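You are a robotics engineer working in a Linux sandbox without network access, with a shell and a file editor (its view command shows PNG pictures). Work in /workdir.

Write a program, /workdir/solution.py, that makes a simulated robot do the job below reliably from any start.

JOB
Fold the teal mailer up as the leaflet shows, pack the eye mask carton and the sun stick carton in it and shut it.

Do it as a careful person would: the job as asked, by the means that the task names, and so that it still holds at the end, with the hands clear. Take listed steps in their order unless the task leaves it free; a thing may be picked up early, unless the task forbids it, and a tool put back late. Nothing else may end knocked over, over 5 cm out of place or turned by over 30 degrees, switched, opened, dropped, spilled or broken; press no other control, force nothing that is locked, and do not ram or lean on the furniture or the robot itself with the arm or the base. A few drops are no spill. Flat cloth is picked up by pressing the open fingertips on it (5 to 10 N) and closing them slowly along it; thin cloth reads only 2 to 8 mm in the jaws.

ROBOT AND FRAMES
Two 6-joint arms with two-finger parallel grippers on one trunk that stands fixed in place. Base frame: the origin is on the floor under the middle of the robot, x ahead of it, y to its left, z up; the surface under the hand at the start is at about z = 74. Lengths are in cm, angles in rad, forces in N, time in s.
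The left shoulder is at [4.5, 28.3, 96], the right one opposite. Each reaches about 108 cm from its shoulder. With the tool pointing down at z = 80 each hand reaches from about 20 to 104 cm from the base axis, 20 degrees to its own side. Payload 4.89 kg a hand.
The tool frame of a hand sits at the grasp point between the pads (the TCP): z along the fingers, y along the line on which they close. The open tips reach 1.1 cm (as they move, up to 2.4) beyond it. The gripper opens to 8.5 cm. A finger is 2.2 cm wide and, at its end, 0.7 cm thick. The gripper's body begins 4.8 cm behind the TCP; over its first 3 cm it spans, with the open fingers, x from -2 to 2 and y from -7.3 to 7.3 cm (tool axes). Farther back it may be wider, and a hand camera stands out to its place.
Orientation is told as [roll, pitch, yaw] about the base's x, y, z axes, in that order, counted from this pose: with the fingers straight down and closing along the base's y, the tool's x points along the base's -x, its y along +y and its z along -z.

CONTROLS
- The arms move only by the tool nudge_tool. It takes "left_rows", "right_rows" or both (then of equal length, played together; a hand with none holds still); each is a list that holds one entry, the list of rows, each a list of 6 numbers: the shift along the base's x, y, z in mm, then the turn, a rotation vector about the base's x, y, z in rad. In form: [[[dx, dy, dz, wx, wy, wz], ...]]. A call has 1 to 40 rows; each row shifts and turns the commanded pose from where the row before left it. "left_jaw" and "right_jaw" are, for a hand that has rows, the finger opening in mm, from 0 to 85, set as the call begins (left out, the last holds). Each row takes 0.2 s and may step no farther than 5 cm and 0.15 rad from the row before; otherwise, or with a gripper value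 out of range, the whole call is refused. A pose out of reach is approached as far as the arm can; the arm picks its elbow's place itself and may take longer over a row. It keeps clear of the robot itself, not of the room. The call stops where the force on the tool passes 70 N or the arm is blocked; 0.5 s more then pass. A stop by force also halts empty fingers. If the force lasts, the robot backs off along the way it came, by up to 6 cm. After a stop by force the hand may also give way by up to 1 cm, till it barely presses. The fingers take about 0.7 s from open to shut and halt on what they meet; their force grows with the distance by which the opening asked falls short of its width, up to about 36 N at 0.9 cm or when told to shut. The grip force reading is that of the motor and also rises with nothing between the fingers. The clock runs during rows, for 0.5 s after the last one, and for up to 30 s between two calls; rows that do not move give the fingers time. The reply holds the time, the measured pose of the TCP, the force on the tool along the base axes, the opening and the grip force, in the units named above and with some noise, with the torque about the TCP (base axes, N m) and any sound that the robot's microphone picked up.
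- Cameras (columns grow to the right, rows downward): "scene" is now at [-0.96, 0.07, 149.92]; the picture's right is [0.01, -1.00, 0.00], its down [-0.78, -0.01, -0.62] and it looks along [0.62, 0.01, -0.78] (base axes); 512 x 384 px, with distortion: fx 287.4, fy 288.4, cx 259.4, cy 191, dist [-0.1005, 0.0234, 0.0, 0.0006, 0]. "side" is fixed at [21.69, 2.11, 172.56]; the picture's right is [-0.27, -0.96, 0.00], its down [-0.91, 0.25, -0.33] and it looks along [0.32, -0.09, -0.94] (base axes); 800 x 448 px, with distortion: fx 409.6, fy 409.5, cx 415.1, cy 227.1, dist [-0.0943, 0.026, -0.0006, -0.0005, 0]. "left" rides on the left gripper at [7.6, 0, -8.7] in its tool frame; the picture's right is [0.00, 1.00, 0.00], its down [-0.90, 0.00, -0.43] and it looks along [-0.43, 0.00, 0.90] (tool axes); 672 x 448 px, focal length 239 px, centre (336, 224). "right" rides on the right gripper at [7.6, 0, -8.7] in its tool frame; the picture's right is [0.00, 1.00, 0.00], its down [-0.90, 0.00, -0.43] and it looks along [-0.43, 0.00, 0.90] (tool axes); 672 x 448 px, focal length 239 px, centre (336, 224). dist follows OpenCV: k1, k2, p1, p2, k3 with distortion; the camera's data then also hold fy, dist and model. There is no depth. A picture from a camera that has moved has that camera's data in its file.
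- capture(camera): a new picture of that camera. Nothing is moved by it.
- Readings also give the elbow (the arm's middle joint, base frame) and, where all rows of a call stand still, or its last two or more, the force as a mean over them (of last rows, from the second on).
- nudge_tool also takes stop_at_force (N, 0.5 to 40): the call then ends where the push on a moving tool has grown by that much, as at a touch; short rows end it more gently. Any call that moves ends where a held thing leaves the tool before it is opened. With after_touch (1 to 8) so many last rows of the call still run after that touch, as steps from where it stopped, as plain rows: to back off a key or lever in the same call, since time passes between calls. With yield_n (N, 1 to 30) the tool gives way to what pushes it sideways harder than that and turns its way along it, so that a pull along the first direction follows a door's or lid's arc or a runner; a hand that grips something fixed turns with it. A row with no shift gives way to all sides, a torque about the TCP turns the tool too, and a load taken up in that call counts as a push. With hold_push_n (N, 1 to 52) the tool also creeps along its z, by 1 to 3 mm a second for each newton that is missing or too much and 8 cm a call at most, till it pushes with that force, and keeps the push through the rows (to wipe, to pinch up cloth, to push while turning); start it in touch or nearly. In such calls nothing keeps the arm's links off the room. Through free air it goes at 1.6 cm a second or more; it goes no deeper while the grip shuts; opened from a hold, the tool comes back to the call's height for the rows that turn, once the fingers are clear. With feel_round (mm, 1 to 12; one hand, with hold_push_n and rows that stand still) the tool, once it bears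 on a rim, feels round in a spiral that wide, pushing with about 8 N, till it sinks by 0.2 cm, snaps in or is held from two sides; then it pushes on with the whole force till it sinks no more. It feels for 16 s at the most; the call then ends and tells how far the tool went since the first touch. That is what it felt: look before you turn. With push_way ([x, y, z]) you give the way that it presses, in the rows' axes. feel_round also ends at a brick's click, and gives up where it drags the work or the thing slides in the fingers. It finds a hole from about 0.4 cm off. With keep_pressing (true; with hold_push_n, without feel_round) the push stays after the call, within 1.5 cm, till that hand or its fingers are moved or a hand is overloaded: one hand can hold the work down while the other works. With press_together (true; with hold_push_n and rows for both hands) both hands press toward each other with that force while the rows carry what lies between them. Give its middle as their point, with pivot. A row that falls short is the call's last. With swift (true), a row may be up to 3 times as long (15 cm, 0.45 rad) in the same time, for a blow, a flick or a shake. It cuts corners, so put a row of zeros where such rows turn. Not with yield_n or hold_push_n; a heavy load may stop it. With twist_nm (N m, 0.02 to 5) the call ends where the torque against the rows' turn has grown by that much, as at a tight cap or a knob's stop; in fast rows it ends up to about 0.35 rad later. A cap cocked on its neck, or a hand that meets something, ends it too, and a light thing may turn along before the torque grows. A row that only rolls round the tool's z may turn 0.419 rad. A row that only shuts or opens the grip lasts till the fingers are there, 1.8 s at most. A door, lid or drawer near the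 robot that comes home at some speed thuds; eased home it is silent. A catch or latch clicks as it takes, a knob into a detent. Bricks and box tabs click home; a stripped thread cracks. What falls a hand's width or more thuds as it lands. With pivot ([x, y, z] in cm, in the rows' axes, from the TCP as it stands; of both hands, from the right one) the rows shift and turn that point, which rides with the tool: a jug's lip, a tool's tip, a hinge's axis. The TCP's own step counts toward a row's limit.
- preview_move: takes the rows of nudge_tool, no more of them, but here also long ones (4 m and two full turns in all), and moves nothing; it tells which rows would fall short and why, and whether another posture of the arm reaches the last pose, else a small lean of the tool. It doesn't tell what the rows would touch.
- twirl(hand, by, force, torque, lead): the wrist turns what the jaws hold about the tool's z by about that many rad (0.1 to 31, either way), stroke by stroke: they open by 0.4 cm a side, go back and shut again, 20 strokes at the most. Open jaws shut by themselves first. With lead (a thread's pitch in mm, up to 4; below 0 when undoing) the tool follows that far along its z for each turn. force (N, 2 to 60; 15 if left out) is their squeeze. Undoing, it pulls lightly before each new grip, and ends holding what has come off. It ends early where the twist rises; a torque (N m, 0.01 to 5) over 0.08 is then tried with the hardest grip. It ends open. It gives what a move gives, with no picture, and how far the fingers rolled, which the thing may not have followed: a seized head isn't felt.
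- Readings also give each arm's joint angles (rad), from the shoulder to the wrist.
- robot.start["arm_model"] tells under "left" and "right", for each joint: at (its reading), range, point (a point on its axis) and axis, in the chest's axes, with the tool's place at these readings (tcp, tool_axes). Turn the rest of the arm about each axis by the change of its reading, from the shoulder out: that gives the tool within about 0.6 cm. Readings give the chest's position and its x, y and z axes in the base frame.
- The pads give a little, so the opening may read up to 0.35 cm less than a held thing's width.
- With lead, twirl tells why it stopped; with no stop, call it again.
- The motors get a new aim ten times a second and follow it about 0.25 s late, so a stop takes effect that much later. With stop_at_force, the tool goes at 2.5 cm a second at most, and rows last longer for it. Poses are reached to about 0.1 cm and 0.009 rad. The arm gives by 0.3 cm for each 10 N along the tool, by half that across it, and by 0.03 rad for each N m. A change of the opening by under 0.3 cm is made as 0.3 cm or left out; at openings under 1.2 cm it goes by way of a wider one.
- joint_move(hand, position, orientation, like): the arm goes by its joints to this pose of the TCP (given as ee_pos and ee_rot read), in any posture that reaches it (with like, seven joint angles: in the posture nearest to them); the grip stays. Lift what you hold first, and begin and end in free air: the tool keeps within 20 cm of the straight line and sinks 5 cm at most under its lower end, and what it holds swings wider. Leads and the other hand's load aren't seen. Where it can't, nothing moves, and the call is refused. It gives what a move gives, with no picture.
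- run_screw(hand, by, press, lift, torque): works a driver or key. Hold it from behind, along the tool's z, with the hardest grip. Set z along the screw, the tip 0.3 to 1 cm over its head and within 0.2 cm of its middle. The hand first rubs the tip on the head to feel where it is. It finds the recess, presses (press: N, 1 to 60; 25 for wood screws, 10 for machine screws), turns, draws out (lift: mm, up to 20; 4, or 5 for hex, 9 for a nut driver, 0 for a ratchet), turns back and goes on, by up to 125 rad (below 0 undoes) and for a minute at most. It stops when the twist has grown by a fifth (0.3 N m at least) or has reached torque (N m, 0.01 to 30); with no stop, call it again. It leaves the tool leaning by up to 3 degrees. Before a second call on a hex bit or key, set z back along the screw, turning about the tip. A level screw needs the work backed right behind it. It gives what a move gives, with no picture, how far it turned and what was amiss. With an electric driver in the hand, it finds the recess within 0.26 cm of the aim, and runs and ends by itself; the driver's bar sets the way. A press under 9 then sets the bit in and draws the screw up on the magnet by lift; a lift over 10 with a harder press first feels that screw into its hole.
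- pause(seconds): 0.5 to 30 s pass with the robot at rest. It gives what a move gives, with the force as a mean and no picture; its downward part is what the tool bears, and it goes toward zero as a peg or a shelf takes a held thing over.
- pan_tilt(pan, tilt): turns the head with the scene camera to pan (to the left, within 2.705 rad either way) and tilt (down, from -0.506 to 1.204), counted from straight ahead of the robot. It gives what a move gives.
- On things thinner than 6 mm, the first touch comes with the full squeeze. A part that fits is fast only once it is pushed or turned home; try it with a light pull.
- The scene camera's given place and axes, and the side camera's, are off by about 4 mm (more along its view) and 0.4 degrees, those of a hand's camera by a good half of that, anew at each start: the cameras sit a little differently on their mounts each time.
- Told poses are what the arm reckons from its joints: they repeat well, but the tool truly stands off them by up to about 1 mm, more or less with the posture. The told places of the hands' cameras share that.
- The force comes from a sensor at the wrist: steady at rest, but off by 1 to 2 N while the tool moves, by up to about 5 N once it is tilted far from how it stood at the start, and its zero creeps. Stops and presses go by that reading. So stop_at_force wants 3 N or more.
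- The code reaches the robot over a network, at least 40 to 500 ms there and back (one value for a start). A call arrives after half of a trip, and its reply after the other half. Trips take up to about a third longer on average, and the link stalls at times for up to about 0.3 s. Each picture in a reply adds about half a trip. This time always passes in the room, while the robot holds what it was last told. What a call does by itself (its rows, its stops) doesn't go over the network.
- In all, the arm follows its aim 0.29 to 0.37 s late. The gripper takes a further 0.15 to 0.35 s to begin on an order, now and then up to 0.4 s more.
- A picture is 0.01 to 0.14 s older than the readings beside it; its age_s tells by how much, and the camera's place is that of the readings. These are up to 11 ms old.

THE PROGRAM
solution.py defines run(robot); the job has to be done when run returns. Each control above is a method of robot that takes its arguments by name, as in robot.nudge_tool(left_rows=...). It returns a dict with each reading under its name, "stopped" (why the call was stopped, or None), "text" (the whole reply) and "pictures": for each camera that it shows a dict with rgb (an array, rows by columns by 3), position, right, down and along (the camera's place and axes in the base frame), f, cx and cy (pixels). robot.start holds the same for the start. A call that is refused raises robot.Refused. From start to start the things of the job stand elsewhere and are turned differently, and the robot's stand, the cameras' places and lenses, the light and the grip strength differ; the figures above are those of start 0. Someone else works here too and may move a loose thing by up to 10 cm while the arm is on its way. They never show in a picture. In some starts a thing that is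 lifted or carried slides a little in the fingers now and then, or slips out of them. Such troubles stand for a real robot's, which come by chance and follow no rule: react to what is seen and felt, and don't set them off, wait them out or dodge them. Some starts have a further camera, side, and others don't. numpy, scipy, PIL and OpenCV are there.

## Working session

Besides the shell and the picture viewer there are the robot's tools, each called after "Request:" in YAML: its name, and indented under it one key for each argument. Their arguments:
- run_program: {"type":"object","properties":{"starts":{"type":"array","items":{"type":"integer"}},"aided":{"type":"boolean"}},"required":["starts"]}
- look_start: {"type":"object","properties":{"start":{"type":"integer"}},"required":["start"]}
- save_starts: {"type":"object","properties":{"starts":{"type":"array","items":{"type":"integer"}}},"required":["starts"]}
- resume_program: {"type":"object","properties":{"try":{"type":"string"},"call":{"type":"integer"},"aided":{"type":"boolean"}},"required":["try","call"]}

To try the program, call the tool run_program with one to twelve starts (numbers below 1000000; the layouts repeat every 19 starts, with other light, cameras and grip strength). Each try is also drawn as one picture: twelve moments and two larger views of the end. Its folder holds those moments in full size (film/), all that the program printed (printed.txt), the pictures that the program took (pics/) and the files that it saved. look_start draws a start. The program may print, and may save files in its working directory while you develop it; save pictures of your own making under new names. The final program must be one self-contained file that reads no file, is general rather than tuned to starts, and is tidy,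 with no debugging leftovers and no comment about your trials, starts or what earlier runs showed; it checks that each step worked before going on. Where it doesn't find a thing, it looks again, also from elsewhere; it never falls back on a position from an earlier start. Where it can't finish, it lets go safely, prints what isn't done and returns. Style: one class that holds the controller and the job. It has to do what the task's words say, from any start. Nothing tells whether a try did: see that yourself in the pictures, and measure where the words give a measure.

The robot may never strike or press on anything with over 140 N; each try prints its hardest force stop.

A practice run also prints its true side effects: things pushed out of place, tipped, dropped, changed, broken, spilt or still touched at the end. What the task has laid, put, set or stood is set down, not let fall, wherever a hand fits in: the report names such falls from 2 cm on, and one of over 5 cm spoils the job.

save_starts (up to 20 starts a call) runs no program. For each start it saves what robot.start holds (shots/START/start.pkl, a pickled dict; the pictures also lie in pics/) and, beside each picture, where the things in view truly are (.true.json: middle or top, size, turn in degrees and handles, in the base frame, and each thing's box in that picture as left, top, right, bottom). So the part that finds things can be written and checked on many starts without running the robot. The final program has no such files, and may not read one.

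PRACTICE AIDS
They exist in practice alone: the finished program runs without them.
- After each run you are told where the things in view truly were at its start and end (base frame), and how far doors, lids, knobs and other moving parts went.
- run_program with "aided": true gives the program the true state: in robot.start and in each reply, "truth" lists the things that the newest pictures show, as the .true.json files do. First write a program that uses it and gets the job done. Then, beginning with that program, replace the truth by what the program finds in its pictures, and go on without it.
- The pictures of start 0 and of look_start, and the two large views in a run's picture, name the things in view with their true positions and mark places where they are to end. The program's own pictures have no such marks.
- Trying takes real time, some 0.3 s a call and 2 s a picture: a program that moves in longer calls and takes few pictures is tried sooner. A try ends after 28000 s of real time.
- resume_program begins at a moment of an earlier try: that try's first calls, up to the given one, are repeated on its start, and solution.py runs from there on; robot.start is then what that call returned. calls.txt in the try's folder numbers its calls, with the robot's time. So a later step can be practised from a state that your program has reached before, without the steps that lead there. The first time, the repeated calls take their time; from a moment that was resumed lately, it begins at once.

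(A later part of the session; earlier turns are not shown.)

```bash
cd /workdir && cat p4.py
```

```text
    # ---- Folding. Card springs back by about half, so each crease is bent far past its place. ----

    @staticmethod
    def behind_wall(e, angle, x, radius, tool, depth, gap=0.):
        """Fingers on the outside of the back (e = 1) or front (e = -1) wall, raised by angle."""
        point = np.array([x, e * (4.9 + radius * cos(angle)), .15 + radius * sin(angle)])
        return levering(point, np.array([0, e * sin(angle), -cos(angle)]), tool, depth, gap)

    def raise_back_wall(self):
        """The left hand rocks the blank over the table's edge, so that the right gets under the lid."""
        holder, lifter, edge, width = lean(18, 180, 0), lean(50, 25, 205), -self.inset(self.pose), 6.6

        def rock(angle, height):
            axes = turn(X, angle)
            return opened(edge * Y + axes @ (-1, 1.1, .64 + height), axes @ holder, width)

        def lift(angle, x=7.7, radius=18):
            return self.behind_wall(1, angle, x, radius, lifter, 3.2)

        under = lift(25, radius=18.3)[0]
        self.go_both([((-8, edge, 12), holder), rock(0, 1.5)],
                     [((14, 22.3, 14), lean(10, 0, 230)), (under + (6, 2.5, 0), lifter)], {-1: width, 1: 0})
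        self.go_both([rock(0, -.5), rock(20, -.5)], [(under + (5, 2, -2), lifter)], step=.7, swing=.07)
        self.go(1, (under - 2 * Z, lifter), (under, lifter), step=2)
        self.go(-1, rock(10, -.5), rock(-1, -.52), step=.5, swing=.06)
        self.go(1, *map(lift, (30, 40, 50, 60, 67, 74)), step=3)
        self.wait(3)
        self.go(1, *map(lift, (60, 45, 28)), lift(28, 17, 20), step=3)
        self.shift(-1, 3.5 * Z)

    def raise_front_wall(self):
        """The front wall overhangs the table, so the right hand gets under it from the front."""
        holder, lifter = lean(25, 170, 260), lean(26, 270, 360)

        def lift(angle, gap=0.):
            return self.behind_wall(-1, angle, 2.5, 5.92, lifter, np.interp(angle, (90, 140), (1.7, 1.3)), gap)

        self.go_both([touching((-9, 0, 12), holder), touching((-2.5, 2.3, 1.5), holder)],
                     [((14, -10, 16), lifter), ((2.5, -12.7, 3), lifter)], {-1: 0, 1: 0})
        self.go_both([touching((-2.5, 2.3, -1.1), holder)], [((2.5, -11.7, -1.3), lifter)], step=2)
        self.go(1, lift(0, .3), *map(lift, range(10, 141, 10)), lift(140, -.5), step=1.5)
        self.wait(6)
        self.go(1, *map(lift, (120, 95, 65)), ((8, -10, 9), lifter), step=2)
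        self.shift(-1, 9 * Z)

    def bend_back_wall(self):
        """Bends the half-raised back wall over the floor, while the left hand holds the side flap down."""
        holder, lifter, pusher = lean(20, 180, 180), lean(50, 25, 205), lean(20, 50, 250)
        low = np.clip(self.folds['back'] - 4, 19, 30)

        def lift(angle, x=7.7, radius=18):
            return self.behind_wall(1, angle, x, radius, lifter, 3.2)

        def push(angle, x, radius, share, depth, gap=0.):
            return self.behind_wall(1, angle, x, radius, blend(lifter, pusher, share), depth, gap)

        self.go_both([((-14, 1.6, 9), holder), opened((-16.5, 1.6, 5), holder, 4.6), opened((-16.5, 1.6, 1.5), holder, 4.6)],
                     [((24, 5, 18), lean(10, 0, 250)), lift(low, 17, 20)], {-1: 4.6, 1: 0})
        self.go(-1, opened((-16.5, 1.6, -.35), holder, 4.6), step=.6)
        self.go(1, lift(low), step=2.5)
        self.go(1, *map(lift, range(40, 111, 10)), push(122, 6, 15, .4, 2), push(130, 3, 10, .8, 1),
                push(135, 0, 6, 1, .5), push(140, -1, 5.5, 1, .5, -.3), step=3)
        self.wait(6)
        self.go(1, push(130, 3, 10, .8, 1), push(115, 6, 15, .5, 2), *map(lift, (100, 85, 72)), lift(72, 19, 20), step=3)
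        self.shift(-1, 11 * Z)

    def raise_walls(self):
        if self.folds.get('front', 0) < 70:
            self.raise_front_wall()
        self.bend_back_wall()

    def fold_ears(self, k):
        """Bends both ears of one side inward, while the other hand presses on the floor.

        That opens the walls a little, so each is nudged back: the front one itself, the back one by the wing."""
        holder, pushers = lean(14, side(-k, -22), side(-k, -45)), {1: lean(50, side(k, 0), 270), -1: lean(50, side(k, 15), 270)}

        def push(e, angle, gap=0.):
            up, inward = np.array([0, e * cos(83), sin(83)]), np.array([0, -e * sin(83), cos(83)])
            point = (k * 8.98, e * 4.9, .15) + 1.8 * up + 3 * (k * X * cos(angle) + inward * sin(angle))
            return touching(point, pushers[e], k * X * sin(angle) - inward * cos(angle), .15 + gap)

        def nudge(e, angle, out=0.):
            x, radius = (10.5, 11) if e > 0 else (8, 4.3)
            return self.behind_wall(e, angle, k * (x + out), radius, pushers[e], 0)

        way_in = [((-k * 18, -3, 14), holder), ((-k * 6, -.5, 11), holder), touching((-k * 3, .6, 1.5), holder)]
        self.go(-k, *way_in, jaw=0)
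        self.go(-k, touching((-k * 3, .6, -1), holder), step=1)
        for e in (1, -1):
            start, tool = push(e, 0, 1.5)
            self.go(k, (start + (k * 9, 0, 7), tool), (start + (k * 4, 0, .5), tool), (start, tool), jaw=0)
            self.go(k, *[push(e, angle) for angle in range(0, 141, 20)], push(e, 140, -.7), step=1.2)
            self.wait(4)
            self.go(k, *[push(e, angle) for angle in (115, 90, 65)], (push(e, 65)[0] + (k * 4, 0, 2), tool), step=2)
        if k > 0:
            for e in (-1, 1):
                self.go(k, nudge(e, 90, 6), nudge(e, 66, 6), nudge(e, 66))
                self.go(k, nudge(e, 87.5 - e), nudge(e, 87.5 - e), nudge(e, 72), nudge(e, 72, 6), step=1.2)
        self.shift(k, (k * 4, 0, 5))
        self.go(-k, *way_in[::-1])

    def pinch(self, k, y, z, tilt):
        """Comes down astride the ears or the rolled wall of one side and shuts the jaws on them."""
        tip, tool = np.array([k * 8.98, y, z]), lean(tilt, 270, 270)
        self.go(k, opened(tip - 10 * tool[:, 2] + k * X, tool, 3.2), opened(tip - 5.5 * tool[:, 2], tool, 3.2), jaw=3.2)
        self.go(k, opened(tip, tool, 3.2), step=2.5)
        if self.load(k) > 12:
            raise RuntimeError(f'the {HANDS[k]} side is not where the jaws expect it')
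        self.jaw(k, 0)
        self.go(k, (tip, tool))

    def grip_side(self, k):
        """Holds the box down by a rolled wall."""
        self.pinch(k, -1.6, 3, 15)
        self.shift(k, -.25 * Z)

    def drag(self, k, pose):
        """Slides the box to a pose with the hand that holds it."""
        tip, tool = self.here(k)
        self.pose = pose
        self.go(k, (tip + .1 * Z, tool), (tip, tool), step=1.5)

    def offer_flap(self, k):
        """The other hand turns the box a little, so that this side's flap overhangs the table well."""
        self.drag(-k, self.folding_place(self.pose[1]) - (0, 0, 0, 2 * k))

    def stand_walls_up(self):
        """Holds the front and back walls upright by their left ears, pinched together and pushed down."""
        def height():
            return self.to_mailer(*self.measured(-1))[0][2]

        self.pinch(-1, .1, 1.7, 6)
        self.offer_flap(1)
        goal = height() - 4.9 * math.radians(np.clip(90 - (self.folds['front'] + self.folds['back']) / 2, 5.5, 9))
        while height() > goal + .08:
            if self.load(-1) > 38:
                raise RuntimeError('the front and back walls could not be stood upright')
            self.shift(-1, -np.clip(height() - goal, .15, .25) * Z)
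        self.shift(-1, (height() - .25 - self.here(-1)[0][2]) * Z)

    def release_side(self, k):
        self.jaw(k, 3)
        tip, tool = self.here(k)
        self.shift(k, tool[:, 2] * (8.5 - tip[2]) / tool[2, 2], (k * 9, -1, 4))

    def roll_side(self, k):
        """Raises a side wall, rolls it in over the ears and presses it home till its tab clicks."""
        lifter = lean(35, side(k, 0), side(k, 180))
        off_table = np.clip(-2.3 - self.inset(placed([k * 23 * X], self.pose))[0], -4.1, -3.3)

        def lift(angle, gap=0.):
            edge = np.array([k * (9.32 + 12.3 * cos(angle)), off_table, .15 + 12.3 * sin(angle)])
            return levering(edge, np.array([k * sin(angle), 0, -cos(angle)]), lifter, np.interp(angle, (0, 30), (1.05, 2.3)), gap)

        def inner_finger(x, z, tilt, width=4):
            tool = turn(X, 5) @ lean(tilt, side(k, 0), 270)
            return opened(np.array([k * x, -.3, z]) + tool[:, 1] * np.sign(tool[0, 1]) * k * (width / 2 + .35), tool, width)

        def push(angle, off=1.1, width=4):
            return inner_finger(9.32 + 10.3 * cos(angle) + off * sin(angle), .15 + 10.3 * sin(angle) - off * cos(angle), 32, width)

        start, upright, clicks = lift(0, .3)[0], lean(5, 270, 270), self.clicks
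        self.go(k, (start + (k * 3, 0, 9), lifter), (start + (k * 2.4, 0, 3), lifter), jaw=0)
        self.go(k, (start + (k * 2.2, 0, 0), lifter), (start, lifter), *map(lift, range(10, 61, 10)), step=1.5)
        self.go(k, push(72, 1.2, 0))
        self.go(k, push(75), push(75), push(80), push(88, .7), step=1, jaw=4)
        self.go(k, inner_finger(8.4, 9.8, 32), inner_finger(7.1, 8.8, 32), inner_finger(6.4, 7.6, 30), inner_finger(5.9, 6, 16), step=1)
        for overdrive in (.55, .75, .9):
            self.go(k, inner_finger(5.7, 3.8, 0), inner_finger(5.8, 1.9, 0), step=.8)
            for width in (2.6, 1.6, .7):
                self.go(k, *[opened((k * (9.4 - width / 2), -.3, 1.9), upright, width)] * 5, jaw=width)
            self.shift(k, -.7 * Z, step=.3)
            self.jaw(k, 3)
            self.go(k, ((k * 9, -.8, 8), upright))
            self.go(k, *[((k * 9, -.8, 7.2), upright)] * 2, jaw=0)
            self.go(k, ((k * 9, -.8, 6.3 - overdrive), upright), step=.5)
            self.go(k, ((k * 9, -.8, 8.5), upright))
            if self.clicks > clicks:
                return
            self.go(k, *[inner_finger(5.9, 8, 0)] * 3, jaw=4)
        raise RuntimeError(f'the {HANDS[k]} wall did not click home')

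    def roll_sides(self):
        self.stand_walls_up()
        self.roll_side(1)
        self.grip_side(1)
        self.release_side(-1)
        self.offer_flap(-1)
        self.roll_side(-1)
        self.shift(-1, (-9, 0, 3))
        inward = np.clip(62 - self.pose[0], 5.7, 8.5)       # wholly onto the table, but within reach
        self.drag(1, self.folding_place(0) + (inward, 0, 0, 0))
        self.release_side(1)

    def fold_wing(self, k):
        """Pushes a wing round with the rear finger, then pinches it nearly flat to the lid."""
        tool, width = lean(62, side(k, 0), side(k, 180)), 5

        def push(angle, gap=0.):
            turned = turn(Z, k * np.interp(angle, (0, 80), (45, 0))) @ tool
            normal, rear = np.array([k * sin(angle), cos(angle), 0]), turned[:, 1] * np.sign(turned[1, 1])
            point = np.array([k * (8.2 + 3.6 * cos(angle)), 5 - 3.6 * sin(angle) - .3 * cos(angle), 9.3])
            stand_off = 1.1 * abs(turned[:, 0] @ normal) + .35 * abs(rear @ normal) + .15 + gap
            return opened(point + normal * stand_off + rear * (width / 2 + .35), turned, width)

        start, pinch = push(0, 2), [opened((k * 5, 4.4, 9.3), tool, 1.3)] * 4
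        self.go(k, (start[0] + (k * 10, -6, 5), tool), (start[0] + (k * 7, 0, 1), tool), start, jaw=width)
        self.go(k, *map(push, (0, 20, 40, 60, 80, 100, 115)), opened((k * 5, 4.4, 9.3), tool, width), step=1.3)
        self.go(k, *pinch, jaw=1.3)
        self.wait(6)
        self.go(k, *pinch, *map(push, (115, 95, 70)), (push(70)[0] + (k * 5, 0, 2), tool), jaw=width, step=1.5)
        self.go(k, ((k * 17, -3, 14), lean(15, 270, 270)))

    @staticmethod
    def on_lid(lid, along, tuck=0., out=0.):
        """The point that lies along the lid from its hinge, and from there out along the tuck flap."""
        return (0, 4.95, 6.07) + turn(X, lid) @ Z * along + turn(X, lid + tuck) @ Z * out

    def fold_tuck(self):
        """Pinches the tuck flap and bends it forward, and by it the lid back, out of the way of packing."""
        tool = lean(20, 0, 0)

        def grip(lid, tuck, out=3.2):
            return self.on_lid(lid, 9.45, tuck, out) + 2.5 * X, turn(X, lid + tuck) @ tool

        self.go(1, ((17, 0, 24), tool), opened(*grip(-1, 0, 8), 4), jaw=4)
        self.go(1, opened(*grip(-1, 0), 4), step=2.5)
        self.jaw(1, 0)
        self.go(1, *[grip(-7 * i, 10.8 * i) for i in range(1, 11)], *[grip(-70 + 8.25 * i, 108 - 12 * i) for i in range(1, 5)])
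        self.jaw(1, 4)
        self.go(1, opened(*grip(-37, 60, 9), 4), ((17, 3, 26), lean(0, 0, 315)))

    def fold_lid_flaps(self):
        for k in HANDS:
            self.grip_side(-k)
            self.fold_wing(k)
            if k > 0:
                self.fold_tuck()
            self.release_side(-k)

    def fold(self, action, creases):
        """Does a fold till the pictures show it. Each crease has its angle, then any limits to check."""
        expected = {name: angles[0] for name, angles in creases.items()}
        limits = {name: angles[1:] for name, angles in creases.items() if angles[1:]}
        for _ in range(2):
            before = self.folds
            if 'left outer wall' not in before:
                self.make_room([self.pose])
            action()
            views = self.look_at_mailer()
            if not self.locate(views, {**before, **expected}, limits) and not self.locate(views, before, limits):
                break
            if all(low < self.folds[name] < high for name, (low, high) in limits.items()) \
                    and not any(self.lies_flat(views, name) for name in expected if name.endswith(('ear', 'tuck'))):
                return
        raise RuntimeError('the fold does not look as it should')

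    # ---- Packing and shutting ----

    def is_packed(self, name, views):
        """Whether the carton shows inside the box, and not over its side walls."""
        colour, length, width = CARTONS[name]

        def areas(xs, z):
            points = placed([(x, y, z) for x in xs for y in np.arange(-4, 4.1, .5)], self.pose)
            return [sample(view[colour], self.project(view, points)).sum() / 4 for view in views]

        return max(areas(np.arange(-7, 7.1, .5), 3)) > .25 * length * width and min(areas((-9.2, -8.7, 8.7, 9.2), 6.2)) < .6

    def put_in(self, name, k, height):
        """Carries the gripped carton in over a side wall, in front of the wing, and sets it down at this height."""
        width = CARTONS[name][2]

        def at(x, y, bottom):
            return self.to_base(*opened((x, y, bottom + .8), lean(0, 0, side(k, 0)), width))

        tcp, tool = self.aim[k]
        x, y, _ = self.to_mailer(tcp, tool)[0]
        way_in = [at(k * 19, -3.3, 2.2), at(k * 17, -3.3, 7.2), at(0, -3.3, 7.2), at(0, -.3, 7.2)]
        if not self.carry(name, k, [(tcp + 2.2 * Z, tool), at(k * max(19, k * x), y, 2.2), *way_in], step=3):
            return
        x = -k * np.clip(self.offset_in_jaws(name, k), -3, 3)
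        if self.carry(name, k, [at(x, -.3, 7.2), at(x, -.3, height)], step=1):
            self.carrying = None
            self.jaw(k, width + .3)
            self.move({k: [at(x, -.3, 7.2), *way_in[2:0:-1]]})

    def pack(self, name, height):
        for _ in range(4):
            self.put_in(name, self.pick_up(name), height)
            views = self.look_at_mailer()
            if not self.locate(views, self.folds, ['lid']):
                break
            if self.is_packed(name, views):
                return
            self.seek_carton(name)
        raise RuntimeError(f'the {name} could not be put in')

    def shut_lid(self):
        """The left hand bears on its side wall; the right, astride lid and tuck flap, steers the flap in."""
        holder, upright, width = lean(38, 180, 270), lean(0, 0, 0), 4.2

        def outside(lid, along, tuck=0., out=0.):
            return self.on_lid(lid, along, tuck, out) + turn(X, lid + tuck) @ Y * .15 - X

        def finger(point, tilt, offset):
            return opened(point + turn(X, tilt) @ Y * offset, turn(X, tilt) @ upright, width)

        def steer(lid, tuck, tilt=0):
            """The front fingertip bears on the flap, with its outer edge at first and then with its inner."""
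            point = outside(lid, 9.45, tuck, np.interp(tuck, (75, 105), (3.7, 3.2)))
            return finger(point, tilt, width / 2 + np.interp(lid + tuck, (70, 110), (.7, 0)))

        def press(lid, tilt):
            return finger(outside(lid, 6.8), tilt, -width / 2)

        rest = np.array([-8.75, -1.5, 6.62])
        self.go(-1, (rest + (-6, -2, 5), holder), (rest + 1.2 * Z, holder), jaw=0)
        self.go(-1, (rest - Z, holder), step=.6)
        start, tool = steer(self.folds['lid'] - 10, 45)
        self.go(1, ((16, 8, 28), upright), (start + (0, 1, 7), tool), (start + Y, tool), jaw=width)
        self.settle(1)
        self.go(1, steer(-25, 50), steer(-10, 57), steer(5, 62), steer(20, 68), steer(32, 74), step=1.5)
        self.go(1, steer(39, 84), steer(43, 98), steer(45, 111, 2), steer(48, 119, 4), steer(55, 120, 10), steer(61, 119, 16),
                steer(66, 113, 22), press(73, 14), press(78, -5), step=.7)
        self.shift(-1, (-.5, 0, 2.5), (-8, -2, 5))
        self.go(1, press(97, -12), step=.4)
        self.wait(3)
        if self.load(1) > 24:
            raise RuntimeError('something blocks the lid')
        self.shift(1, 1.5 * Z, 3 * Z, step=1)
        self.go(1, *[((0, -3, 8), upright)] * 2, jaw=0)
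        self.go(1, ((0, -3, 5.6), upright), step=.5)
        self.wait(4)
        self.shift(1, 2 * Z, 6 * Z, step=1.5)

    # ---- The job ----

    def let_go(self):
        """Sets down what is carried, opens any pinch and lifts both hands clear."""
        self.aim = {k: self.measured(k) for k in HANDS}
        k, self.carrying = self.carrying, None
        if k:
            down = [[0, 0, -5, 0, 0, 0]] * 30
            self.reading = self.robot.nudge_tool(**{HANDS[k] + '_rows': [down]}, stop_at_force=7)
            self.aim = {k: self.measured(k) for k in HANDS}
        for k in HANDS:
            if self.width(k) > .12:
                self.jaw(k, min(8.5, self.width(k) + 1))
            tcp, tool = self.aim[k]
            self.move({k: [(tcp - 8 * tool[:, 2] + 2 * Z, tool), (np.r_[tcp[:2] - 8 * tool[:2, 2], self.pose[2] + 32], tool)]})

    def steps(self):
        def both(**angles):
            return {f'{hand} {name.replace("_", " ")}': angle for hand in HANDS.values() for name, angle in angles.items()}

        def fold(action, creases):
            return lambda: self.fold(action, creases)

        ear, square = (87,), (90,)
        left_ears = {'front': (75, 60, 100), 'back': (75, 60, 100), 'left front ear': ear, 'left back ear': ear}
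        right_ears = {'front': (81, 74, 100), 'back': (81, 74, 100), 'right front ear': ear, 'right back ear': ear}
        box = both(outer_wall=square, wall_top=square, inner_wall=square)
        return [
            ("put the blank at the table's edge", self.place_blank),
            ('raise the back wall', fold(self.raise_back_wall, dict(back=(27, 18, 60), lid=(0, -12, 12)))),
            ('crease the front and back walls', fold(self.raise_walls, dict(front=(83, 72, 105), back=(82, 72, 105)))),
            ('fold the left ears in', fold(lambda: self.fold_ears(-1), left_ears)),
            ('fold the right ears in', fold(lambda: self.fold_ears(1), right_ears)),
            ('roll the side walls in', fold(self.roll_sides, dict(front=(90, 75, 105), back=(90, 75, 105), **box))),
            ('fold the wings and the tuck flap', fold(self.fold_lid_flaps, dict(
                lid=(-29, -55, -12), tuck=(49,), **both(wing=(99, 75, 130))))),
            ('pack the eye mask carton', lambda: self.pack('eye mask carton', 1.3)),
            ('pack the sun stick carton', lambda: self.pack('sun stick carton', 2.15)),
            ('shut the lid', fold(self.shut_lid, dict(lid=(91, 70, 105), tuck=(88,))))]

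    def run(self):
        steps = self.steps()
        try:
            while steps:
                steps[0][1]()
                steps.pop(0)
            print('The mailer is folded, packed and shut.')
        except (RuntimeError, self.robot.Refused) as trouble:
            print(f'Stopped: {trouble}. Not done:', '; '.join(name for name, _ in steps))
            with contextlib.suppress(RuntimeError, self.robot.Refused):
                self.let_go()


def run(robot):
    MailerPacker(robot).run()
```

```bash
cd /workdir && cat devsol.py dev.py lall.sh mk.sh; sh mk.sh; time sh lall.sh 0 99 14 0 9 3; tail -n 5 v/l14.txt v/l0.txt v/l9.txt v/l3.txt
```

```text
import sys; sys.path.insert(0,'/workdir')
import dev
def run(robot): dev.real(robot)
"""Debug subclass: logs estimates against the truth, saves views and state."""
import pickle, time, sys, os
from mailer import *
import mailer
from lib1 import SHORT
np.set_printoptions(precision=2,suppress=True,linewidth=220)
NAME={'teal mailer '+a:b for a,b in [('front wall','front'),('back wall','back'),('lid','lid'),('tuck flap','tuck')]}
for h in('left','right'):
    NAME.update({f'teal mailer {h} {a}':f'{h} {b}' for a,b in [('outer wall',)*2,('wall top',)*2,('inner wall',)*2,('front ear',)*2,('back ear',)*2,('lid wing','wing')]})
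AB={v:SHORT[k] for k,v in NAME.items()}
def frames():
    f=sys._getframe()
    while f: yield f; f=f.f_back
class Spy:
    owner=None
    def __init__(s,r): s.r=r; s.start=r.start; s.Refused=r.Refused; s.T={}; s.n=0; s.pics=[]; s.fmax={'left':0,'right':0}; s.note(r.start)
    def note(s,x):
        for t in x.get('truth',[]) or []: s.T[t['name']]=t
        for h in s.fmax:
            if h+'_force' in x: s.fmax[h]=max(s.fmax[h],np.linalg.norm(x[h+'_force']))
        if x.get('stopped'): print('   call',s.n,'STOP',x['stopped'][:110])
        for l in x.get('text','').split('\n'):
            if any(w in l for w in('heard','reach','short','clear of')): print('   call',s.n,l[:150])
        return x
    def __getattr__(s,n):
        def f(**k):
            s.n+=1; x=s.note(getattr(s.r,n)(**k))
            if n=='capture': s.pics.append((k['camera'],x['pictures'][k['camera']]))
            elif s.owner: s.owner.trace(x,k)
            return x
        return f
class Dev(MailerPacker):
    quiet=False
    def __init__(s,r): s.raw=r; super().__init__(Spy(r)); s.looks=0; s.robot.owner=s; s.tr=open('trace.txt','w',buffering=1)
    def truth(s):
        T=s.robot.T; m=T.get('teal mailer')
        return (np.r_[m['centre'][:2],74,m['yaw']],{v:T[k]['now'] for k,v in NAME.items() if k in T}) if m else (None,{})
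    def trace(s,x,k):
        p,A=s.truth(); o='%d t%.0f L%d'%(s.robot.n,x['clock'],next((f.f_lineno for f in frames() if f.f_code.co_filename.endswith('mailer.py') and f.f_code.co_name not in('move','go','go_both','shift','jaw','wait','lead','carry','withdraw')),0)); old=s.reading; s.reading=x
        for j,h in HANDS.items():
            F=turn(Z,-s.pose[3])@x[h+'_force']
            if h+'_rows' in k or np.linalg.norm(F)>3: o+=' %s(%.1f %.1f %.1f)F(%.0f %.0f %.0f)w%.1f'%(h[0],*s.to_mailer(*s.measured(j))[0],*F,x[h+'_width'])
        if p is not None: o+=' | box %.1f %.1f %.0f t%s '%(*(turn(Z,-s.pose[3])@(p-s.pose)[:3])[:2],wrap(p[3]-s.pose[3]),s.robot.T['teal mailer'].get('tilt',''))+' '.join('%s=%.0f'%(AB[n],v) for n,v in A.items() if abs(v-s.lastA.get(n,0))>1.5)
        s.lastA={n:v if abs(v-s.lastA.get(n,0))>1.5 else s.lastA.get(n,0) for n,v in {**s.lastA,**A}.items()}
        s.reading=old; s.tr.write(o+(' STOP' if x.get('stopped') else '')+(' click' if 'click' in x['text'] else '')+'\n')
    lastA={}; fine=False
    def go(s,k,*path,**kw):
        if not s.fine: return super().go(k,*path,**kw)
        for p in path: super().go(k,p,**kw)
    def log(s,*a): print('[%d t%.0f]'%(s.robot.n,s.reading['clock']),*a)
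    def state(s): return {k:v for k,v in s.__dict__.items() if k not in('robot','raw','reading','tr')}
    def locate(s,views,folds,*a):
        before=s.pose.copy(); ok=super().locate(views,folds,*a); p,A=s.truth(); s.looks+=1
        if ok and type(s.raw).__name__=='Sim' and a and 'front' in a[0] and 'left outer wall' not in folds: s.folds['front']+=3; s.folds['back']+=3
        if not s.quiet: pickle.dump(dict(pics=s.robot.pics[-2:],before=before,asked=folds,pose=s.pose,folds=s.folds,truth=(p,A),T=s.robot.T,err=s.camera_error,wood=s.wood,call=s.robot.n),open('look%02d.pkl'%s.looks,'wb'))
        e='' if p is None else 'err %.2f %.2f %.1f'%(*(s.pose-p)[:2],wrap((s.pose-p)[3]))
        s.log('locate',int(ok),'mis %.2f'%s.mis,'(%.1f %.1f %.2f %.1f)'%tuple(s.pose),e,' '.join('%s=%.0f'%(AB[k],v)+('/%.0f'%A[k] if k in A else '') for k,v in s.folds.items() if a and k in a[0]))
        return ok
    def lies_flat(s,views,c):
        r=super().lies_flat(views,c)
        if r: s.log('FLAT',c)
        return r
    def fit_mailer(s,*a):
        r=super().fit_mailer(*a); s.mis=r[2]; return r
    def calibrate(s,views):
        ok=super().calibrate(views); p,_=s.truth(); s.log('calibrate',ok,s.camera_error[-1],s.camera_error[1],'pose',s.pose,'' if p is None else s.pose-p); return ok
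    def find_edge(s,*a):
        ok=super().find_edge(*a); s.log('edge',ok,'%.2f %.2f'%(s.edge[0],math.degrees(s.edge[1]))); return ok
    def stroke(s,c,path):
        ok=super().stroke(c,path); s.log('stroke',ok,path[0],'->',path[-1]); return ok
    def pick_up(s,name):
        k=super().pick_up(name); s.log('picked',name,k,s.cartons[name],'w',s.width(k)); return k
    def offset_in_jaws(s,name,k):
        r=super().offset_in_jaws(name,k); t=s.robot.T.get(name); s.log('offset',name,r,t and (s.measured(k)[1].T@(t['centre']-s.measured(k)[0])))
        if not s.quiet: pickle.dump((s.robot.pics[-1],s.measured(k),t,s.pose,name,s.wood),open('snap%03d.pkl'%s.robot.n,'wb'))
        return r
    def set_aside(s,name,sw):
        super().set_aside(name,sw); s.log('aside',name,s.cartons[name])
    def is_packed(s,name,views):
        ok=super().is_packed(name,views); s.log('packed',name,ok,np.array(s.robot.T.get(name,{}).get('centre',0))); return ok
    def steps(s):
        def wrapit(i,name,f):
            def g():
                try: f()
                finally:
                    s.log('== %d'%i,name,'Fmax %.0f %.0f'%tuple(s.robot.fmax.values())); s.robot.fmax={'left':0,'right':0}
                    if type(s.raw).__name__=='Sim': s.raw.report()
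                if not s.quiet: pickle.dump((s.state(),s.raw.state() if type(s.raw).__name__=='Sim' else None),open('state%d.pkl'%i,'wb'))
            return name,g
        return [wrapit(i,*x) for i,x in enumerate(super().steps())][s.first:s.last]
    first=0; last=99; lenient=False
def run(robot,state=None,first=0,last=99,lenient=False):
    Dev.lenient=lenient; b=Dev(robot); b.first=first; b.last=last
    if state: b.__dict__.update(pickle.load(open(state,'rb'))[0]); b.first=first; b.last=last
    b.run(); return b
def find_state(robot):
    import glob,re
    best=(1e9,None,0)
    for lg in glob.glob('/workdir/runs/*/log.txt'):
        for m in re.finditer(r'\[(\d+) t(\d+)\] == (\d+)',open(lg).read()):
            fn=os.path.dirname(lg)+'/state%s.pkl'%m[3]
            if abs(int(m[2])-robot.start['clock'])<8 and os.path.exists(fn):
                st=pickle.load(open(fn,'rb'))[0]; e=sum(np.linalg.norm(st['aim'][j][0]-robot.start[h+'_ee_pos']) for j,h in HANDS.items())+.05*abs(int(m[2])-robot.start['clock'])
                best=min(best,(e,fn,int(m[3])+1))
    return best
def real(robot,count=99,**k):
    import contextlib,traceback
    if robot.start['clock']>1 and 'state' not in k:
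        e,k['state'],k['first']=find_state(robot); k['last']=k['first']+count; print('resumed',e,k)
    elif 'last' not in k: k['last']=count
    with open('log.txt','w',buffering=1) as f, contextlib.redirect_stdout(f):
        try: run(robot,**k)
        except Exception: traceback.print_exc(file=f)
    print(open('log.txt').read().strip().split('\n')[-1][:200])
# usage: lall.sh first last starts...
cd /workdir; f=$1; l=$2; shift; shift
echo $@ | tr ' ' '\n' | OMP_NUM_THREADS=1 xargs -P2 -I{} sh -c "python lrun.py {} $f $l > v/l{}.txt 2>&1"
cd /workdir; cat p1.py p2.py p3.py p4.py > mailer.py
==> v/l14.txt <==
##  F=87 B=86 |  | 
[140 t238] == 5 roll the side walls in Fmax 14 14
##  F=90 B=91 |  | 
Stopped: the right wall did not click home. Not done: roll the side walls in; fold the wings and the tuck flap; pack the eye mask carton; pack the sun stick carton; shut the lid
real 77 s

==> v/l0.txt <==
##  F=87 B=86 |  | 
[164 t268] == 5 roll the side walls in Fmax 14 14
##  F=91 B=91 |  | !right joint2 0.10
Stopped: the right wall did not click home. Not done: roll the side walls in; fold the wings and the tuck flap; pack the eye mask carton; pack the sun stick carton; shut the lid
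real 93 s

==> v/l9.txt <==
##  F=87 B=86 |  | 
[141 t239] == 5 roll the side walls in Fmax 14 14
##  F=91 B=91 |  | 
Stopped: the right wall did not click home. Not done: roll the side walls in; fold the wings and the tuck flap; pack the eye mask carton; pack the sun stick carton; shut the lid
real 91 s

==> v/l3.txt <==
##  F=87 B=86 |  | 
[141 t240] == 5 roll the side walls in Fmax 14 14
##  F=91 B=91 | Lw~l.box:0.3 | !right joint2 0.10
Stopped: the right wall did not click home. Not done: roll the side walls in; fold the wings and the tuck flap; pack the eye mask carton; pack the sun stick carton; shut the lid
real 88 s
real	3m2.275s
user	5m37.419s
sys	0m2.310s
```

```bash
cd /workdir && cat v/l14.txt | tail -n 25; diff old/041/p4.py p4.py | head -120; ls old/041
```

```text
[10 t10] offset sun stick carton 0.25 [ 0.53 -0.    2.25]
[10 t10] picked sun stick carton 1 [ 51.13 -26.17  93.01] w 2.99
[15 t17] aside sun stick carton [ 50.95 -29.47 180.  ]
[18 t20] locate 1 mis 0.00 (59.6 0.8 74.00 -93.7) err 0.19 -0.03 0.3 
[23 t27] stroke True [ 59.58   0.78  74.   -93.97] -> [ 44.56   0.78  74.   -89.94]
[27 t30] calibrate True [-0.07  0.01  0.  ] [-0.19 -0.13  0.  ] pose [ 44.77   0.78  73.99 -89.94] [ 0.   -0.04 -0.01 -0.04]
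[27 t30] edge True 42.91 -0.03
[27 t30] == 0 put the blank at the table's edge Fmax 5 5
##   |  | 
[39 t52] locate 1 mis 0.00 (44.8 0.8 73.99 -90.0) err -0.00 -0.01 -0.1 B=36/36 lid=0/-0
[39 t52] == 1 raise the back wall Fmax 14 2
##  B=36 |  | 
[56 t99] locate 1 mis 0.00 (44.5 0.8 73.99 -90.6) err 0.00 -0.03 0.1 B=88/85 F=86/85
[56 t99] == 2 crease the front and back walls Fmax 32 9
##  F=85 B=85 |  | 
[72 t131] locate 1 mis 0.00 (44.7 0.8 73.99 -92.0) err 0.03 -0.03 -0.0 B=77/75 F=76/75
[72 t131] == 3 fold the left ears in Fmax 2 32
##  F=75 B=75 |  | 
[92 t172] locate 1 mis 0.00 (44.7 0.8 73.99 -92.0) err -0.03 -0.02 -0.0 B=88/86 F=88/87
[92 t172] == 4 fold the right ears in Fmax 32 2
##  F=87 B=86 |  | 
[140 t238] == 5 roll the side walls in Fmax 14 14
##  F=90 B=91 |  | 
Stopped: the right wall did not click home. Not done: roll the side walls in; fold the wings and the tuck flap; pack the eye mask carton; pack the sun stick carton; shut the lid
real 77 s
133,154c133,140
<         def lack():
<             return 90 - (self.folds['front'] + self.folds['back']) / 2
< 
<         def take_ears():
<             self.pinch(-1, .1, 1.7, 6)
<             self.offer_flap(1)
< 
<         take_ears()
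<         for _ in range(4):
<             goal = height() - math.radians(lack()) * 4.9
<             while height() > max(goal + .08, .6) and self.here(-1)[0][2] > height() - 1.3:
<                 self.shift(-1, -np.clip(height() - goal, .15, .25) * Z)
<             self.shift(-1, (height() - .25 - self.here(-1)[0][2]) * Z)
<             if not self.locate([self.view(1)], self.folds, ['front', 'back'], 0, 0):
<                 break
<             if lack() < -3 or height() < .8 and lack() > 1.8:
<                 self.jaw(-1, 3.2)
<                 self.locate([self.view(1)], self.folds, ['front', 'back'], 0, 0)
<                 take_ears()
<             elif lack() < 1.8:
<                 return
<         raise RuntimeError('the front and back walls could not be held upright')
---
>         self.pinch(-1, .1, 1.7, 6)
>         self.offer_flap(1)
>         goal = height() - 4.9 * math.radians(np.clip(90 - (self.folds['front'] + self.folds['back']) / 2, 5.5, 9))
>         while height() > goal + .08:
>             if self.load(-1) > 38:
>                 raise RuntimeError('the front and back walls could not be stood upright')
>             self.shift(-1, -np.clip(height() - goal, .15, .25) * Z)
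>         self.shift(-1, (height() - .25 - self.here(-1)[0][2]) * Z)
276c262
<         """Whether the carton shows inside the box, near its middle."""
---
>         """Whether the carton shows inside the box, and not over its side walls."""
278,279d263
<         points = placed([(x, y, 3) for x in np.linspace(-7, 7, 29) for y in np.linspace(-4, 4, 17)], self.pose)
<         return max(sample(view[colour], self.project(view, points)).sum() for view in views) / 4 > .25 * length * width
281,282c265,272
<     def pack(self, name, height):
<         """Carries a carton in over a side wall, in front of the wing, and sets it down at this height."""
---
>         def areas(xs, z):
>             points = placed([(x, y, z) for x in xs for y in np.arange(-4, 4.1, .5)], self.pose)
>             return [sample(view[colour], self.project(view, points)).sum() / 4 for view in views]
> 
>         return max(areas(np.arange(-7, 7.1, .5), 3)) > .25 * length * width and min(areas((-9.2, -8.7, 8.7, 9.2), 6.2)) < .6
> 
>     def put_in(self, name, k, height):
>         """Carries the gripped carton in over a side wall, in front of the wing, and sets it down at this height."""
283a274,289
> 
>         def at(x, y, bottom):
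>             return self.to_base(*opened((x, y, bottom + .8), lean(0, 0, side(k, 0)), width))
> 
>         tcp, tool = self.aim[k]
>         x, y, _ = self.to_mailer(tcp, tool)[0]
>         way_in = [at(k * 19, -3.3, 2.2), at(k * 17, -3.3, 7.2), at(0, -3.3, 7.2), at(0, -.3, 7.2)]
>         if not self.carry(name, k, [(tcp + 2.2 * Z, tool), at(k * max(19, k * x), y, 2.2), *way_in], step=3):
>             return
>         x = -k * np.clip(self.offset_in_jaws(name, k), -3, 3)
>         if self.carry(name, k, [at(x, -.3, 7.2), at(x, -.3, height)], step=1):
>             self.carrying = None
>             self.jaw(k, width + .3)
>             self.move({k: [at(x, -.3, 7.2), *way_in[2:0:-1]]})
> 
>     def pack(self, name, height):
285,297c291
<             k = self.pick_up(name)
<             tcp, tool = self.aim[k]
<             lifted = self.to_mailer(tcp + 2.2 * Z, tool)[0]
< 
<             def at(x, y, bottom):
<                 return self.to_base(*opened((x, y, bottom + .8), lean(0, 0, side(k, 0)), width))
< 
<             way_in = [at(k * 19, -3.3, 2.2), at(k * 17, -3.3, 7.2), at(0, -3.3, 7.2), at(0, -.3, 7.2)]
<             path = [(tcp + 2.2 * Z, tool), at(k * max(19, k * lifted[0]), lifted[1], 2.2), *way_in]
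<             if self.carry(name, k, path, step=3) and self.carry(name, k, [at(0, -.3, height)], step=1):
<                 self.carrying = None
<                 self.jaw(k, width + .3)
<                 self.move({k: way_in[:0:-1]})
---
>             self.put_in(name, self.pick_up(name), height)
322c316
<             return finger(outside(lid, 5.6), tilt, -width / 2)
---
>             return finger(outside(lid, 6.8), tilt, -width / 2)
324c318
<         rest = np.array([-8.65, -1.5, 6.62])
---
>         rest = np.array([-8.75, -1.5, 6.62])
332c326
<                 steer(66, 113, 22), press(69, 8), press(76, -20), step=.7)
---
>                 steer(66, 113, 22), press(73, 14), press(78, -5), step=.7)
334c328
<         self.go(1, press(98, -20), step=.4)
---
>         self.go(1, press(97, -12), step=.4)
335a330,331
>         if self.load(1) > 24:
>             raise RuntimeError('something blocks the lid')
p1.py
p2.py
p3.py
p4.py
pv.py
```

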